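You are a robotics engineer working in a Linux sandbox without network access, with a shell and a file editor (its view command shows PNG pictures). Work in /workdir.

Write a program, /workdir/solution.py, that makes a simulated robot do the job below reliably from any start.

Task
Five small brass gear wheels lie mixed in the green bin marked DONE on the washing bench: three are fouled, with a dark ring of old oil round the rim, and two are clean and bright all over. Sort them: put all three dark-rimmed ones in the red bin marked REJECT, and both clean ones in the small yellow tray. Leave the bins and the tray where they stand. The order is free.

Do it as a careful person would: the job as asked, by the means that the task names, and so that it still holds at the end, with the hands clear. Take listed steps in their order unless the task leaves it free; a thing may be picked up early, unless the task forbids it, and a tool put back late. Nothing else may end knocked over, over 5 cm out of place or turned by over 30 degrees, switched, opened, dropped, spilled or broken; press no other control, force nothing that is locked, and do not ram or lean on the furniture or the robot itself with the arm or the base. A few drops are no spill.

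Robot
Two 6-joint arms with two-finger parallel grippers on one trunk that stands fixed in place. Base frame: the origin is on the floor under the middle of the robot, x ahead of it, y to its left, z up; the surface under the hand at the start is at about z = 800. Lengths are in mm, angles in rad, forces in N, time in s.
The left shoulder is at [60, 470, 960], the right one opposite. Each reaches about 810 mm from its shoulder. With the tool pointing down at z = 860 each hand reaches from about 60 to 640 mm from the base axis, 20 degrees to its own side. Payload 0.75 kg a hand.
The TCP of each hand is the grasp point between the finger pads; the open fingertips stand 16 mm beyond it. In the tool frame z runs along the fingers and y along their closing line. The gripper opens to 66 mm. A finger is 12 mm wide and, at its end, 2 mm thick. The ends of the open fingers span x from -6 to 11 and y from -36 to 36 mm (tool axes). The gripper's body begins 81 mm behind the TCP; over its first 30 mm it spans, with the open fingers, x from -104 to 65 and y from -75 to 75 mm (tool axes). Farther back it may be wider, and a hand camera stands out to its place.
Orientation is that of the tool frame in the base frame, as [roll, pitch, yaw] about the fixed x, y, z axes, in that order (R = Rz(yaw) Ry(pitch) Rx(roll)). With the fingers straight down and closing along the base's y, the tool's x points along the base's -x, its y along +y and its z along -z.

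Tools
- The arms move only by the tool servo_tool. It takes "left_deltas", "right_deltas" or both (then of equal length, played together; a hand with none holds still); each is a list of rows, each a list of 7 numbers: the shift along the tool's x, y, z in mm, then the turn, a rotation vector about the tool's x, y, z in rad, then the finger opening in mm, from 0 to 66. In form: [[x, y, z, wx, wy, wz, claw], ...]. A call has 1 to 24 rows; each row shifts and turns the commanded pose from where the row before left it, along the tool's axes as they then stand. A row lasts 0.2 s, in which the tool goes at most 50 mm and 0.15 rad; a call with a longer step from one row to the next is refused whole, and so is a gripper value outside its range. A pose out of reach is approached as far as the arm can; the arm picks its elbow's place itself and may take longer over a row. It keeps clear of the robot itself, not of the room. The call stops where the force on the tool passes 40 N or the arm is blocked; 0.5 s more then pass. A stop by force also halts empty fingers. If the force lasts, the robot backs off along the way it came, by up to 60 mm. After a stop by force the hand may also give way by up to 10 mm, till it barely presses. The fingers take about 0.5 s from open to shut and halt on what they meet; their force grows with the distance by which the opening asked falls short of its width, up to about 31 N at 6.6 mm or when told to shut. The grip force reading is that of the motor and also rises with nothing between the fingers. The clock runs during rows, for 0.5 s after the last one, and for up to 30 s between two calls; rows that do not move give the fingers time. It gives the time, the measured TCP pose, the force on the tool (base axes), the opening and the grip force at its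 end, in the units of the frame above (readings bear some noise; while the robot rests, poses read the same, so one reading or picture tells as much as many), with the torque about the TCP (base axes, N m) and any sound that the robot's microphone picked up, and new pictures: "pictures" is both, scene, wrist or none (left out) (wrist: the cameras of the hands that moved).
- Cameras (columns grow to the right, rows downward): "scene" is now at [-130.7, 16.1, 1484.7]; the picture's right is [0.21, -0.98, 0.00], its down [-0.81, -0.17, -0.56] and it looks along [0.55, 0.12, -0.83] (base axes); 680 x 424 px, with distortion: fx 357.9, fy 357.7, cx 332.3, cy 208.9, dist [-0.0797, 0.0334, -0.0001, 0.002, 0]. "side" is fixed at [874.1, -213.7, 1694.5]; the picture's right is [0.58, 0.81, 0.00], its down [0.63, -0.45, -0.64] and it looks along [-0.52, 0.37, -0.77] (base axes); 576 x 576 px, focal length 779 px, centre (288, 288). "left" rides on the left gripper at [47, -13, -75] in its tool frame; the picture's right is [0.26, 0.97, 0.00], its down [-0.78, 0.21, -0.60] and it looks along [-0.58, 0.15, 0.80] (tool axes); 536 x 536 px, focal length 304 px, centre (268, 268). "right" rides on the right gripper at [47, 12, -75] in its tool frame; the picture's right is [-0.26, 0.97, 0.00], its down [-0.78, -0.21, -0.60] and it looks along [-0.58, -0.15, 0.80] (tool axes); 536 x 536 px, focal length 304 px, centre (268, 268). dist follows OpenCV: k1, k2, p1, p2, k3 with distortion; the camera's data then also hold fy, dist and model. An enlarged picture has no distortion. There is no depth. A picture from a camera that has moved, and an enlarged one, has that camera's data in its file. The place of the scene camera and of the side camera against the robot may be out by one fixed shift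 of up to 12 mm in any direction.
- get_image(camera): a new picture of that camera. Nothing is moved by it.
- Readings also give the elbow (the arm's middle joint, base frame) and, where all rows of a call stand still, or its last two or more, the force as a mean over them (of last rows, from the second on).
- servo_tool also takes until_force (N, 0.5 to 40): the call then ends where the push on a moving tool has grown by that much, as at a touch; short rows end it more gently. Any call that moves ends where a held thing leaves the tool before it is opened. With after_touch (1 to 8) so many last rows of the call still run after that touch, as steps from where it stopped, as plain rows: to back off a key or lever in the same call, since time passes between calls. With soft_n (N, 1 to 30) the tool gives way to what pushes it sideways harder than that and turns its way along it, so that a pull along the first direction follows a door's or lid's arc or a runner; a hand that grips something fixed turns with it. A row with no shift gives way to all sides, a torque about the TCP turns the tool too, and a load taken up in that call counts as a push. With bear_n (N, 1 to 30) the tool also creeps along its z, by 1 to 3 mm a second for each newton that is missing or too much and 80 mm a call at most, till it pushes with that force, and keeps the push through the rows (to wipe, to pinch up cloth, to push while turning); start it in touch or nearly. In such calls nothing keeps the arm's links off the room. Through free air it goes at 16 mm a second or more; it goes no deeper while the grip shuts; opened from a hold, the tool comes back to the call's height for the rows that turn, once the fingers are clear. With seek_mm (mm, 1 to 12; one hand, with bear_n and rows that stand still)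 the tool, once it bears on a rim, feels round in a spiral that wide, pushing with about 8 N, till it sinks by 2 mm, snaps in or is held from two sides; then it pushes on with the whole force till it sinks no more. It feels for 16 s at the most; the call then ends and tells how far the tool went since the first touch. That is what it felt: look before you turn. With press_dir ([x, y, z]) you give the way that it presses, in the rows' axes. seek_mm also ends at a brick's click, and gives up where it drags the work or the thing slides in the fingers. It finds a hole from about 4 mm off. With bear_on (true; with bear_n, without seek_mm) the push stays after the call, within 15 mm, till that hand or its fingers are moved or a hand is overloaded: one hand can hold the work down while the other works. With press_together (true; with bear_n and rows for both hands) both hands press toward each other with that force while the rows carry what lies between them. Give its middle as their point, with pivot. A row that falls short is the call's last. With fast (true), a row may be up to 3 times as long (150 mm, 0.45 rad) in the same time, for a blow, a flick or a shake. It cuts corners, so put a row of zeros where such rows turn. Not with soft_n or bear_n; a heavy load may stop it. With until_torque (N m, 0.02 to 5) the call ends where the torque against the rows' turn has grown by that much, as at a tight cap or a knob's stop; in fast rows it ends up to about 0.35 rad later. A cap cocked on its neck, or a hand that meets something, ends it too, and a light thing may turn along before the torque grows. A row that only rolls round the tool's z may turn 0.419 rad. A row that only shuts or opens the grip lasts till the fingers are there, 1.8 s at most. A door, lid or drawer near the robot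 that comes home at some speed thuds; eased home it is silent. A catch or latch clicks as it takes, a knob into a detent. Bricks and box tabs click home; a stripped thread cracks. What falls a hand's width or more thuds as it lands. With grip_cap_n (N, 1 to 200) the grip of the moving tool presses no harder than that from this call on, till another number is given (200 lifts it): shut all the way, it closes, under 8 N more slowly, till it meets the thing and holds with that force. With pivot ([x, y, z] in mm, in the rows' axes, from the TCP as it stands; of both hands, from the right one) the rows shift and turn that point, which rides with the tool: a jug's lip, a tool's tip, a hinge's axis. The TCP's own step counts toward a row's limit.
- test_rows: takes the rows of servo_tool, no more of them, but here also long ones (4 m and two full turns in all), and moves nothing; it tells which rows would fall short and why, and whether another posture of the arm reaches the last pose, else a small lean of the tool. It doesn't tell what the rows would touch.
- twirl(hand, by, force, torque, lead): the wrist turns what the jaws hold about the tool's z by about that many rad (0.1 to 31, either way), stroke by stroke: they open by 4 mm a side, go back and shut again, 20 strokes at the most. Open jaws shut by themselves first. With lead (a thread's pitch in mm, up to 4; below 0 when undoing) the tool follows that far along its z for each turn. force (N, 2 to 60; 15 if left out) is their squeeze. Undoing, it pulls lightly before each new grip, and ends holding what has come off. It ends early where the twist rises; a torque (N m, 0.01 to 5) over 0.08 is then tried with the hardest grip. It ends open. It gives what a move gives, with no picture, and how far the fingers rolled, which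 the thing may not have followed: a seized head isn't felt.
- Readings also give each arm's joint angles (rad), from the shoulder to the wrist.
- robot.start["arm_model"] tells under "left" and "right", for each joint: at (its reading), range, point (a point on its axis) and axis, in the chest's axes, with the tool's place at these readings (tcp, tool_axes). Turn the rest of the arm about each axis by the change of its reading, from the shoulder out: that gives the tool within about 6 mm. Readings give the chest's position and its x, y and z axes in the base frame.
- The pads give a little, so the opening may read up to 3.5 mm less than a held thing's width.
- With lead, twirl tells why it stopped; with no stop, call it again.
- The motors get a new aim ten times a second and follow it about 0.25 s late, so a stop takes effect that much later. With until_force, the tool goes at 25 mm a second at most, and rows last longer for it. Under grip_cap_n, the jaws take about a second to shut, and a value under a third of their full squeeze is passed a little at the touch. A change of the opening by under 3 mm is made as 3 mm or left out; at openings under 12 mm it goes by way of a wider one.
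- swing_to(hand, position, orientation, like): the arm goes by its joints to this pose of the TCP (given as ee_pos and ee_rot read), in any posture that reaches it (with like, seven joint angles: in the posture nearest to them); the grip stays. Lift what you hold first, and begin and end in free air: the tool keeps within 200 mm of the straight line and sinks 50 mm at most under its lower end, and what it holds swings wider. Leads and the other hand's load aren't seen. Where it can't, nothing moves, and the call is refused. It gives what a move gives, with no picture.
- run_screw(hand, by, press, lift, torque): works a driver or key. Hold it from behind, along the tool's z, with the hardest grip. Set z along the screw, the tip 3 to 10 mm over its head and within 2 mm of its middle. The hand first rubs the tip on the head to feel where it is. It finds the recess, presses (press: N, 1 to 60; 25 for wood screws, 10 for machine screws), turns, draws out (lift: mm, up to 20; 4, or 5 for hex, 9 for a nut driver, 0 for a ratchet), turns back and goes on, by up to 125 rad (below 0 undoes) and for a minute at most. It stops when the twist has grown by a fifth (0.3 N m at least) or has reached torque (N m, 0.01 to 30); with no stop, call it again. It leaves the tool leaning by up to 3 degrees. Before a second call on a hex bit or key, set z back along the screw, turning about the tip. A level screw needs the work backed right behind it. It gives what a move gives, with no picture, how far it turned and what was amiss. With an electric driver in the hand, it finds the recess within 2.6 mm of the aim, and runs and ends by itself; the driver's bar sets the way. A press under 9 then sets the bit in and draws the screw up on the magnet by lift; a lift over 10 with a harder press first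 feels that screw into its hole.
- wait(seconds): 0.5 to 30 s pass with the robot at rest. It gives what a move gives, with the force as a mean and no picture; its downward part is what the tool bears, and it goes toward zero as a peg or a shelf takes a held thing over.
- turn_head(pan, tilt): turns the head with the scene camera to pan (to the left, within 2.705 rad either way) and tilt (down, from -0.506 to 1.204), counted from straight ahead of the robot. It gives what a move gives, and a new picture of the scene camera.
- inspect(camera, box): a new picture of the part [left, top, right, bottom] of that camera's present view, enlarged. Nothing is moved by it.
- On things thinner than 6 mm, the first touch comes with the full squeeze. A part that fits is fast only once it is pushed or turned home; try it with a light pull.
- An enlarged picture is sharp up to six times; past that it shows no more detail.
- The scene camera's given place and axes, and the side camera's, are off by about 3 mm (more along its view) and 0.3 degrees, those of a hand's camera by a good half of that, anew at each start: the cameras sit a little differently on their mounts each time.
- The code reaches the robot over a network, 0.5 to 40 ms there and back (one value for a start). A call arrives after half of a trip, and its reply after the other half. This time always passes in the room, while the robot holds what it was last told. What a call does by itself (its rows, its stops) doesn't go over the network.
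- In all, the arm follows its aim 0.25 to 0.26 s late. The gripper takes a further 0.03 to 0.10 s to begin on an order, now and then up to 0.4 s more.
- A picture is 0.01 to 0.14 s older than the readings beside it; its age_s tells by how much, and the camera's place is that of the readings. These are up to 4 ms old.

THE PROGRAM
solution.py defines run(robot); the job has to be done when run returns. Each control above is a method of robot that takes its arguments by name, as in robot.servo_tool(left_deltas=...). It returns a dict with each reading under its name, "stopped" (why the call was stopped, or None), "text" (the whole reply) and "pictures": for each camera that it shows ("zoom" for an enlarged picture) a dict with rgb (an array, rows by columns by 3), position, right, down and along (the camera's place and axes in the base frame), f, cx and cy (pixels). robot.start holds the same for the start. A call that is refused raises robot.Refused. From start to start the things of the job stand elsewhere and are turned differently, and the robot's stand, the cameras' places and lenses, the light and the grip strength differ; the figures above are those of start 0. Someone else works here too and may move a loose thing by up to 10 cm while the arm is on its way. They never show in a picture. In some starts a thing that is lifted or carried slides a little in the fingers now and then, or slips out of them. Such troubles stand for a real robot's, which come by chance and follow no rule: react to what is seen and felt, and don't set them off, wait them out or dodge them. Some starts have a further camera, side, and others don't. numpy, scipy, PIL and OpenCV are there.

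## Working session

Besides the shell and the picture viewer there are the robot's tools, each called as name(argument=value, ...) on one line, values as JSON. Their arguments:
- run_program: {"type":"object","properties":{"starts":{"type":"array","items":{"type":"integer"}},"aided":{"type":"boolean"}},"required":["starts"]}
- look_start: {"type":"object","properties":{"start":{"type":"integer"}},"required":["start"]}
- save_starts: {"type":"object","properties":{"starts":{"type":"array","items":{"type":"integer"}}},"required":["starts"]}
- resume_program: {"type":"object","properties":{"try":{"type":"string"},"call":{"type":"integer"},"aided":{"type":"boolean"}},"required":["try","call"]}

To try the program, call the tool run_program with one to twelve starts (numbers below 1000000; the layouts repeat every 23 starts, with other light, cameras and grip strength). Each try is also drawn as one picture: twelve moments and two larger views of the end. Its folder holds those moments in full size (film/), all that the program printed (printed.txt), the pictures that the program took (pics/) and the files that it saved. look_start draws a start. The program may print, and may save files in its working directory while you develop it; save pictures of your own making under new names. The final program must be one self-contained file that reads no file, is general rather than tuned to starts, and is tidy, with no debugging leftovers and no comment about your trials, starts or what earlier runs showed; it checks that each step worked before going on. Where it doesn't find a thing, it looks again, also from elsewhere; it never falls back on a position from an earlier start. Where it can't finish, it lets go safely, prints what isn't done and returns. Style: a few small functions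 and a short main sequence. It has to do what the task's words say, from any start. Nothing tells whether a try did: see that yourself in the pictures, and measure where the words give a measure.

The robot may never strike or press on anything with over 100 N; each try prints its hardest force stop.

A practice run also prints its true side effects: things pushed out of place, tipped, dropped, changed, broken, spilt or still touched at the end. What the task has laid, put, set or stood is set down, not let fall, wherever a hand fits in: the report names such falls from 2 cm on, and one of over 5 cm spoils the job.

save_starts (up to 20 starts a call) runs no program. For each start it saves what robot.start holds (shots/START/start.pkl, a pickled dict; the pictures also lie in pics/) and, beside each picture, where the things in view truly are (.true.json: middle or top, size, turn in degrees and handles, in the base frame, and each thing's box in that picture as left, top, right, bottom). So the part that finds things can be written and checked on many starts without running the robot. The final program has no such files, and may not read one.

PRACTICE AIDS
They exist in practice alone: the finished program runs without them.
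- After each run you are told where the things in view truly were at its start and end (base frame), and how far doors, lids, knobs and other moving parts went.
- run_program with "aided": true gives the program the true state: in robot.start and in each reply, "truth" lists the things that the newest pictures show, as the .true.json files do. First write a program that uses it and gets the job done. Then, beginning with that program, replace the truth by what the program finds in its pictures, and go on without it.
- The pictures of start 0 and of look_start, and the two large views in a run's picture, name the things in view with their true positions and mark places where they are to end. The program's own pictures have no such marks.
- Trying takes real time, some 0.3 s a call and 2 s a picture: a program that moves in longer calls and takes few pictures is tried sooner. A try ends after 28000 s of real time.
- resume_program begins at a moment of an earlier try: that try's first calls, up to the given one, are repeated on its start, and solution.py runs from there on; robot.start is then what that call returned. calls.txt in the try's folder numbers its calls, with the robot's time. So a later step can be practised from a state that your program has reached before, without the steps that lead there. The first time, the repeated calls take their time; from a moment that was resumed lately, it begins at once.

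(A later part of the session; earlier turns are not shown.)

```bash
cd /workdir && sed -n 760,1180p solution.py
```

```text
    def path_to(self, goal, stride, reach):
        """Poses along a line to the goal, a row apart and closer at both ends."""
        least = int(np.max(np.abs(goal - self.aim) / (stride, stride, stride, 0.08, 0.08, 0.12))) + 1
        for count in range(least, least + 60):
            shares = np.r_[0, (np.arange(count) + 0.5) / count, 1] if count > 1 else np.array([0, 1])
            line = self.aim + np.outer(shares, goal - self.aim)
            path = np.array([eased(self.hand, pose, self.scene.back, reach) for pose in line])
            path += np.outer(1 - shares, self.aim - path[0])
            if np.all(np.linalg.norm(steps_along(path).reshape(-1, 2, 3), axis=-1) < (48, 0.145)):
                return path[1:]
        raise Trouble(f"the {self.hand} hand has no smooth way there")

    def move(self, goal, stride=36.0):
        """With the arm nearly straight, the joints' friction alone can stop a move; it then goes on, bent more."""
        for reach in MAX_STRETCH - np.array([0, 12, 24]):
            if self.play(self.path_to(goal, stride, reach)):
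                return
            if posture(self.hand, self.aim)[0] < 560:
                break
        raise Trouble(f"the {self.hand} hand was stopped")

    def lower(self, goal):
        """Goes down to the goal by the readings, as the soft joints rest off the aim; returns how far short it ends."""
        def corrected(miss):
            return np.r_[self.aim[:3] + miss, goal[3:]]

        if np.linalg.norm(goal[:2] - self.pose()[:2]) > 4:
            self.move(corrected(np.r_[goal[:2] - self.pose()[:2], 0]), 15.0)
        self.move(at(corrected(goal[:3] - self.pose()[:3]), z=goal[2] - 6), 15.0)
        for attempt in range(4):
            miss = np.clip(goal[:3] - self.pose()[:3], -12, 12)
            if np.linalg.norm(miss) < 2 or attempt > 1 and miss[2] > -3:
                break
            height = self.pose()[2]
            self.move(corrected(miss), 15.0)
            if miss[2] < -4 and self.pose()[2] > height + 0.35 * miss[2]:  # it bears on something
                break
        return self.pose()[2] - goal[2]

    def rise(self):
        if self.aim[2] < CARRY_Z - 1:
            self.move(at(self.aim, z=CARRY_Z), 20.0)

    def drag(self, shift, highest):
        """Bears lightly on what is under the fingertips, draws it along unless it is too high, and lifts off.

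        Returns how far the fingertips went along.
        """
        start = self.pose()[:2]
        track = [at(self.aim, self.aim[:2] + share * shift) for share in np.linspace(0.05, 1, 20)]
        if self.play([self.aim] * 20, bear_n=6) and self.pose()[2] < highest:
            self.play(track, bear_n=6, press_dir=(-tool_axes(self.aim)[2]).tolist())
        self.aim = end = self.pose()
        self.move(raised(end, LOOK_Z + 5 - end[2]), 15.0)
        self.rise()
        self.regain_aim()
        return end[:2] - start

    def regain_aim(self):
        """Bearing moves the commanded pose by an unknown amount; a swing to the aim makes the two agree again."""
        axes = tool_axes(self.aim)
        with suppress(self.robot.Refused):
            self.reading = self.robot.swing_to(
                hand=self.hand, position=(tips(self.aim) - TCP_TO_TIPS * axes[:, 2]).tolist(),
                orientation=Rotation.from_matrix(axes).as_euler("xyz").tolist(),
                like=list(self.reading[f"{self.hand}_joint angles"]))

    def travel(self, goal):
        self.rise()
        self.move(at(goal, z=max(goal[2], CARRY_Z)))

    def park(self):
        """Takes the hand out to its side, with further tries if it is stopped on the way."""
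        for _ in range(3):
            if np.abs(self.aim - PARK[self.hand]).max() > 1:
                with suppress(Trouble):
                    self.travel(PARK[self.hand])

    def set_opening(self, opening):
        self.opening = opening
        self.play([self.aim] * 3)

    def picture(self):
        """A picture of the hand camera, with the gear in the fingers blacked out."""
        picture = dict(self.robot.get_image(camera=self.hand)["pictures"][self.hand])
        if self.scene.held:
            gear = tips(self.pose())
            radius = picture["f"] * 27 / np.linalg.norm(gear - picture["position"])
            centre = tuple(map(int, project(picture, gear)))
            picture["rgb"] = cv2.circle(picture["rgb"].copy(), centre, int(radius), (0, 0, 0), -1)
        return picture


# ---------------------------------------------------------------- looking

def shifted(picture, offset):
    return {**picture, "position": picture["position"] + np.r_[offset, 0]}


def scene_picture(robot, scene, pan=0.0):
    reply = robot.turn_head(pan=pan, tilt=0.8) if "head pan, tilt" in robot.start else robot.get_image(camera="scene")
    return shifted(reply["pictures"]["scene"], scene.offset)


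def plausible(scene, gears):
    """The gears that lie over the bench and not in a wall."""
    return [gear for gear in gears if scene.back - 275 < gear.xy[0] < scene.back + 90
            and all(box.clearance(np.r_[gear.xy, 0]) > 3 for box in scene.found_boxes())]


def note_boxes(scene, picture, boxes):
    """A box that is partly hidden gets a new place only if the picture speaks against its old one."""
    for box in boxes:
        pose, seen, wrong = find_box(picture, box)
        if wrong < 0.15 and seen > 0.5 and (seen > 0.8 or box.xy is None or refit_box(picture, box)[2] > wrong + 0.08):
            scene.put_box(box, pose)


def zoom_on(robot, scene, picture, centre):
    """The gears in an enlarged picture of a square of the bench."""
    corners = np.array([(*(centre + (x, y)), GEAR_TOP_Z) for x in (-170, 170) for y in (-170, 170)])
    pixels = np.clip(project(picture, corners), 0, np.array(picture["rgb"].shape[1::-1]) - 1)
    if np.ptp(pixels, axis=0).min() < 20:
        return []
    zoom = robot.inspect(camera="scene", box=[int(v) for v in (*pixels.min(0), *pixels.max(0))])["pictures"]["zoom"]
    return plausible(scene, find_gears(shifted(zoom, scene.offset), centre, 160))


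def survey(robot, scene, pan=0.0, places=()):
    """Finds the boxes with the scene camera, and the gears in and around them and at the further places."""
    picture = scene_picture(robot, scene, pan)
    note_boxes(scene, picture, scene.boxes.values())
    seen = []
    for centre in [*(box.xy for box in scene.found_boxes()), *places]:
        seen += [gear for gear in zoom_on(robot, scene, picture, centre)
                 if all(apart(gear, other) > 20 for other in seen if other.shows != "lump")]
    scene.note(seen, within=np.inf)
    scene.landmarks = seen
    return seen


def look_at_gears(scene, arm):
    """Returns the gears that the hand camera sees; from close by they may show at a slightly different height.

    From high up, the hand's unknown tilt shifts them all, and that shift is taken off; and a gear that mirrors a
    wall and shows as a mere lump counts as still there.
    """
    picture, pose, high = arm.picture(), arm.pose(), arm.is_high()
    for lift in (0, 7, -7):
        seen = plausible(scene, find_gears(picture, pose[:2], 110, GEAR_TOP_Z + lift))
        if scene.held or any(np.linalg.norm(gear.xy - pose[:2]) < 30 and gear.shows != "lump" for gear in seen):
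            error = scene.align(seen, 1 if high else 2)
            for gear in seen:
                gear.xy = gear.xy - error * high
            return scene.note(seen, in_passing=True)
    seen = plausible(scene, find_gears(picture, pose[:2], 110))
    glimpsed = [gear for gear, lump in product(scene.gears, seen) if high and apart(gear, lump) < 20]
    return scene.note(seen, in_passing=True) + glimpsed


def look_at_box(scene, arm, box):
    """Refines the box's place by the hand camera, or finds it anew if it fits badly; returns the gears seen in it."""
    picture = arm.picture()
    if arm.is_high() and refit_box(picture, box)[2] > (0.1 if box.hidden else 0.28):
        note_boxes(scene, picture, [box])
    pose, _, wrong = refit_box(picture, box)
    if wrong > 0.28:
        raise Trouble(f"the {box.colour} box isn't where it was")
    scene.put_box(box, pose)
    return scene.note([gear for gear in find_gears(picture, box.xy, box.length / 2) if box.holds(gear.xy, 10)])


def look(scene, arm, box):
    """The green bin is too like the bench from close by, so the gears alone are the landmarks there."""
    return look_at_gears(scene, arm) if box is None or box.colour == "green" else look_at_box(scene, arm, box)


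def peek(scene, arms, xy):
    """Looks down on a place with the camera of the nearer hand."""
    arm = take_turn(arms, "left" if xy[1] > 0 else "right")
    way = bearing(arm.hand, xy)
    arm.opening = 66
    with suppress(Trouble):
        arm.travel(np.r_[xy - 40 * spin(way)[:, 0], CARRY_Z + 30, 0, 0, way])
    picture = arm.picture()
    for box in scene.boxes.values():
        if box.xy is None:
            note_boxes(scene, picture, [box])
            box.hidden = box.xy is not None
    seen = plausible(scene, find_gears(picture, xy, 150))
    scene.note(seen, within=np.inf)
    return seen


def take_turn(arms, hand):
    """Parks any other arm and returns this one."""
    for arm in arms.values():
        if arm.hand != hand:
            arm.park()
    return arms.get(hand)


def take_stock(robot, scene, arms):
    """Looks with the hands out of the way; whatever is missing then is looked for from closer by and farther round.

    When all seems done but walls hide some of the gears, it looks into every box from above.
    """
    take_turn(arms, None)
    seen = [*survey(robot, scene)]
    unconfirmed = not scene.unsorted() and sum(gear.shows != "lump" for gear in seen) < len(scene.gears)
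    for box in reversed(scene.found_boxes()):
        if unconfirmed or not scene.complete():
            seen += peek(scene, arms, box.xy)
    for side in (1, -1):
        places = [np.array([scene.back - 120, side * y]) for y in (100, 350, 600)]
        if not scene.complete():
            take_turn(arms, None)
            seen += survey(robot, scene, 0.4 * side, places)
        for xy in places:
            if not scene.complete():
                seen += peek(scene, arms, xy)
    scene.guess(seen)


# ---------------------------------------------------------------- taking a gear and setting it down

def hover(scene, arm, box, choose, limit):
    """Goes over the pose that choose(like) gives, looks and chooses anew; after a big change it looks again."""
    cost, pose = choose(arm.aim if scene.held else None)
    limit, change = np.clip(cost + 30, TOO_TIGHT, limit), np.inf
    for _ in range(3):
        if cost > limit or change < 30:
            break
        arm.travel(pose)
        if scene.held:
            note_boxes(scene, scene_picture(arm.robot, scene), [box])
        seen = look(scene, arm, box)
        before, (cost, pose) = pose, choose(pose)
        change = np.linalg.norm(pose[:2] - before[:2]) if cost <= limit else np.inf
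    if cost > limit:
        raise Trouble(f"the {arm.hand} hand has no room to get there")
    if abs(pose[5] - before[5]) > 0.15 or change > 10:
        arm.travel(pose)
    return pose, seen


def look_closely(scene, arm, box, pose, gear):
    """Goes down over the gear, a step farther if it doesn't show, and tells whether it does."""
    for z in (LOOK_Z - 4, GEAR_TOP_Z + 14):
        arm.move(at(pose, gear.xy, z), 20.0)
        if gear in look(scene, arm, box):
            return True
    return False


def still_fits(scene, pose, gear):
    """Whether the pose, shifted to where the gear has since been seen, is still good."""
    shift = np.linalg.norm(gear.xy - pose[:2])
    return shift < 12 or shift < 25 and room_for_hand(scene, at(pose, gear.xy), gear) > 0


def onto(scene, pose, gear):
    """The pose, shifted to the place and the height at which the gear was last seen."""
    return raised(at(pose, gear.xy), np.clip(gear.top - GEAR_HEIGHT - scene.floor_at(gear.xy), -10, 12))


def approach(scene, arm, box, gear, choose):
    """Hovers over the gear, makes sure that it is there, and returns the chosen pose."""
    pose, seen = hover(scene, arm, box, choose, HOPELESS)
    if gear not in seen and not (box and look_closely(scene, arm, box, pose, gear)):
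        scene.gears.remove(gear)
        raise Trouble(f"the {gear.kind} gear isn't where it was")
    return pose


def slide_free(scene, arm, box, gear, nearer):
    """Slides the gear away from the walls with the shut fingertips on its top, and looks where it has got to."""
    gear.slides += 1
    arm.opening = SHUT_OPENING
    pose = approach(scene, arm, box, gear,
                    lambda like: best_touch(scene, arm.hand, gear, box.way_in(gear.xy, nearer), like))
    shift = box.way_in(gear.xy, nearer)
    look_closely(scene, arm, box, pose, gear)
    if np.linalg.norm(gear.xy - pose[:2]) > 30:
        raise Trouble(f"the {gear.kind} gear has moved")
    pose = onto(scene, pose, gear)
    arm.lower(at(pose, z=pose[2] + 20))
    gear.xy, gear.close = gear.xy + arm.drag(1.15 * shift, pose[2] + 11), 0
    arm.set_opening(GRASP_OPENING)
    if gear not in look(scene, arm, box):
        raise Trouble(f"the {gear.kind} gear isn't seen where it was slid to")


def pick_up(scene, arm, gear):
    """Takes the gear and returns the pose in which it was taken."""
    box, gear.slides = scene.box_at(gear.xy), 0
    arm.opening = GRASP_OPENING
    pose = approach(scene, arm, box, gear, lambda like: best_pose(scene, arm.hand, [gear.xy], gear, like))
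    for _ in range(3):
        look_closely(scene, arm, box, pose, gear)
        if not still_fits(scene, pose, gear):
            raise Trouble(f"the {gear.kind} gear has moved")
        short = arm.lower(onto(scene, pose, gear))
        scene.note(find_gears(arm.picture(), gear.xy, 15, gear.top))
        off = (gear.xy - tips(arm.pose())[:2]) @ spin(pose[5])
        if abs(off[0]) < 5.5 and abs(off[1]) < 7 and short < 4:
            break
    if short > 8:
        raise Trouble(f"something is in the way of the {arm.hand} hand")
    arm.set_opening(SHUT_OPENING)
    if not (12 if gear.shows == "lump" else 28) < arm.width() < 37.2:
        gear.shows, gear.close = "lump", 0
        arm.set_opening(GRASP_OPENING)
        raise Trouble(f"the {arm.hand} hand missed the gear")
    scene.gears.remove(gear)
    scene.held = gear
    return pose


def put_down(scene, arm, box, spots, grasp):
    """Sets the gear down at one of the spots, given in the box's axes, and looks whether it lies there."""
    pose, _ = hover(scene, arm, box, lambda like: best_release(scene, arm.hand, box.world(spots), grasp, like),
                    TOO_TIGHT)
    spot = box.local(pose[:2])
    arm.move(at(pose, z=LOOK_Z), 20.0)
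    look(scene, arm, box)
    if np.linalg.norm(box.world(spot) - pose[:2]) > 25:
        raise Trouble(f"the {box.colour} box has moved")
    if arm.lower(at(pose, box.world(spot))) > 9:
        raise Trouble("something is in the way of the gear")
    gear, scene.held = scene.held, None
    gear.xy, gear.failures = arm.pose()[:2], 0
    scene.gears.append(gear)
    arm.set_opening(RELEASE_OPENING)
    arm.rise()
    arm.set_opening(66)
    if gear not in look(scene, arm, box) and gear.shows != "lump":
        scene.gears.remove(gear)
        raise Trouble(f"the {gear.kind} gear isn't seen where it was set down")


def put_back(scene, arm, grasp):
    """Lets the gear go where it was taken or, if the way there is blocked, as far down as the hand gets."""
    with suppress(Trouble):
        arm.travel(grasp)
    with suppress(Trouble):
        arm.lower(at(arm.aim, z=grasp[2]))
    scene.held = None
    arm.set_opening(RELEASE_OPENING)


def note_mishap(scene, arm, trouble):
    print(f"Trouble: {trouble}.")
    scene.mishaps.append(at(arm.aim, z=GEAR_TOP_Z))


def carry(scene, arm, gear, box, spots):
    """Takes a gear to the box; where it can't be set down there, it goes back into the green bin."""
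    grasp, green = pick_up(scene, arm, gear), scene.boxes["green"]
    for box, spots in [(box, spots)] * 2 + [(green, green.slots())] * 3:
        try:
            return put_down(scene, arm, box, spots, grasp)
        except Trouble as trouble:
            if not scene.held:
                raise
            note_mishap(scene, arm, trouble)
    put_back(scene, arm, grasp)
    raise Trouble("the gear went back to where it was")


# ---------------------------------------------------------------- the job

MOST_MOVES = 32


def try_move(scene, arms):
    """Makes the easiest move and tells whether it worked."""
    hand, gear, box, spots = next_move(scene)
    nearer = choose_slide(scene, hand, gear)
    try:
        if nearer is None:
            carry(scene, take_turn(arms, hand), gear, box, spots)
        else:
            box = scene.box_at(gear.xy)
            shift = box.way_in(gear.xy, nearer)
            hand = min(arms, key=lambda either: best_touch(scene, either, gear, shift)[0] + 2 * (either != hand))
            slide_free(scene, take_turn(arms, hand), box, gear, nearer)
    except Trouble as trouble:
        note_mishap(scene, arms[hand], trouble)
        gear.failures, gear.close = gear.failures + 1, max(gear.close - 1, 0)
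        return False
    return True


def report(scene):
    for colour, box in scene.boxes.items():
        if box.xy is None:
            print(f"Not done: the {colour} box wasn't found.")
    for kind, count in COUNT.items():
        done = sum(gear.kind == kind and gear not in scene.unsorted() for gear in scene.gears)
        print(f"{'Done' if done == count else 'Not done'}: {done} of {count} {kind} gears are in the {HOME[kind]} box.")


def run(robot):
    scene = Scene()
    arms = {hand: Arm(robot, hand, scene) for hand in SHOULDER}
    on_track = False
    for _ in range(MOST_MOVES):
        if not on_track or not scene.unsorted():
            take_stock(robot, scene, arms)
        if len(scene.found_boxes()) < len(scene.boxes) or not scene.unsorted():
            break
        on_track = try_move(scene, arms)
    take_turn(arms, None)
    report(scene)
```

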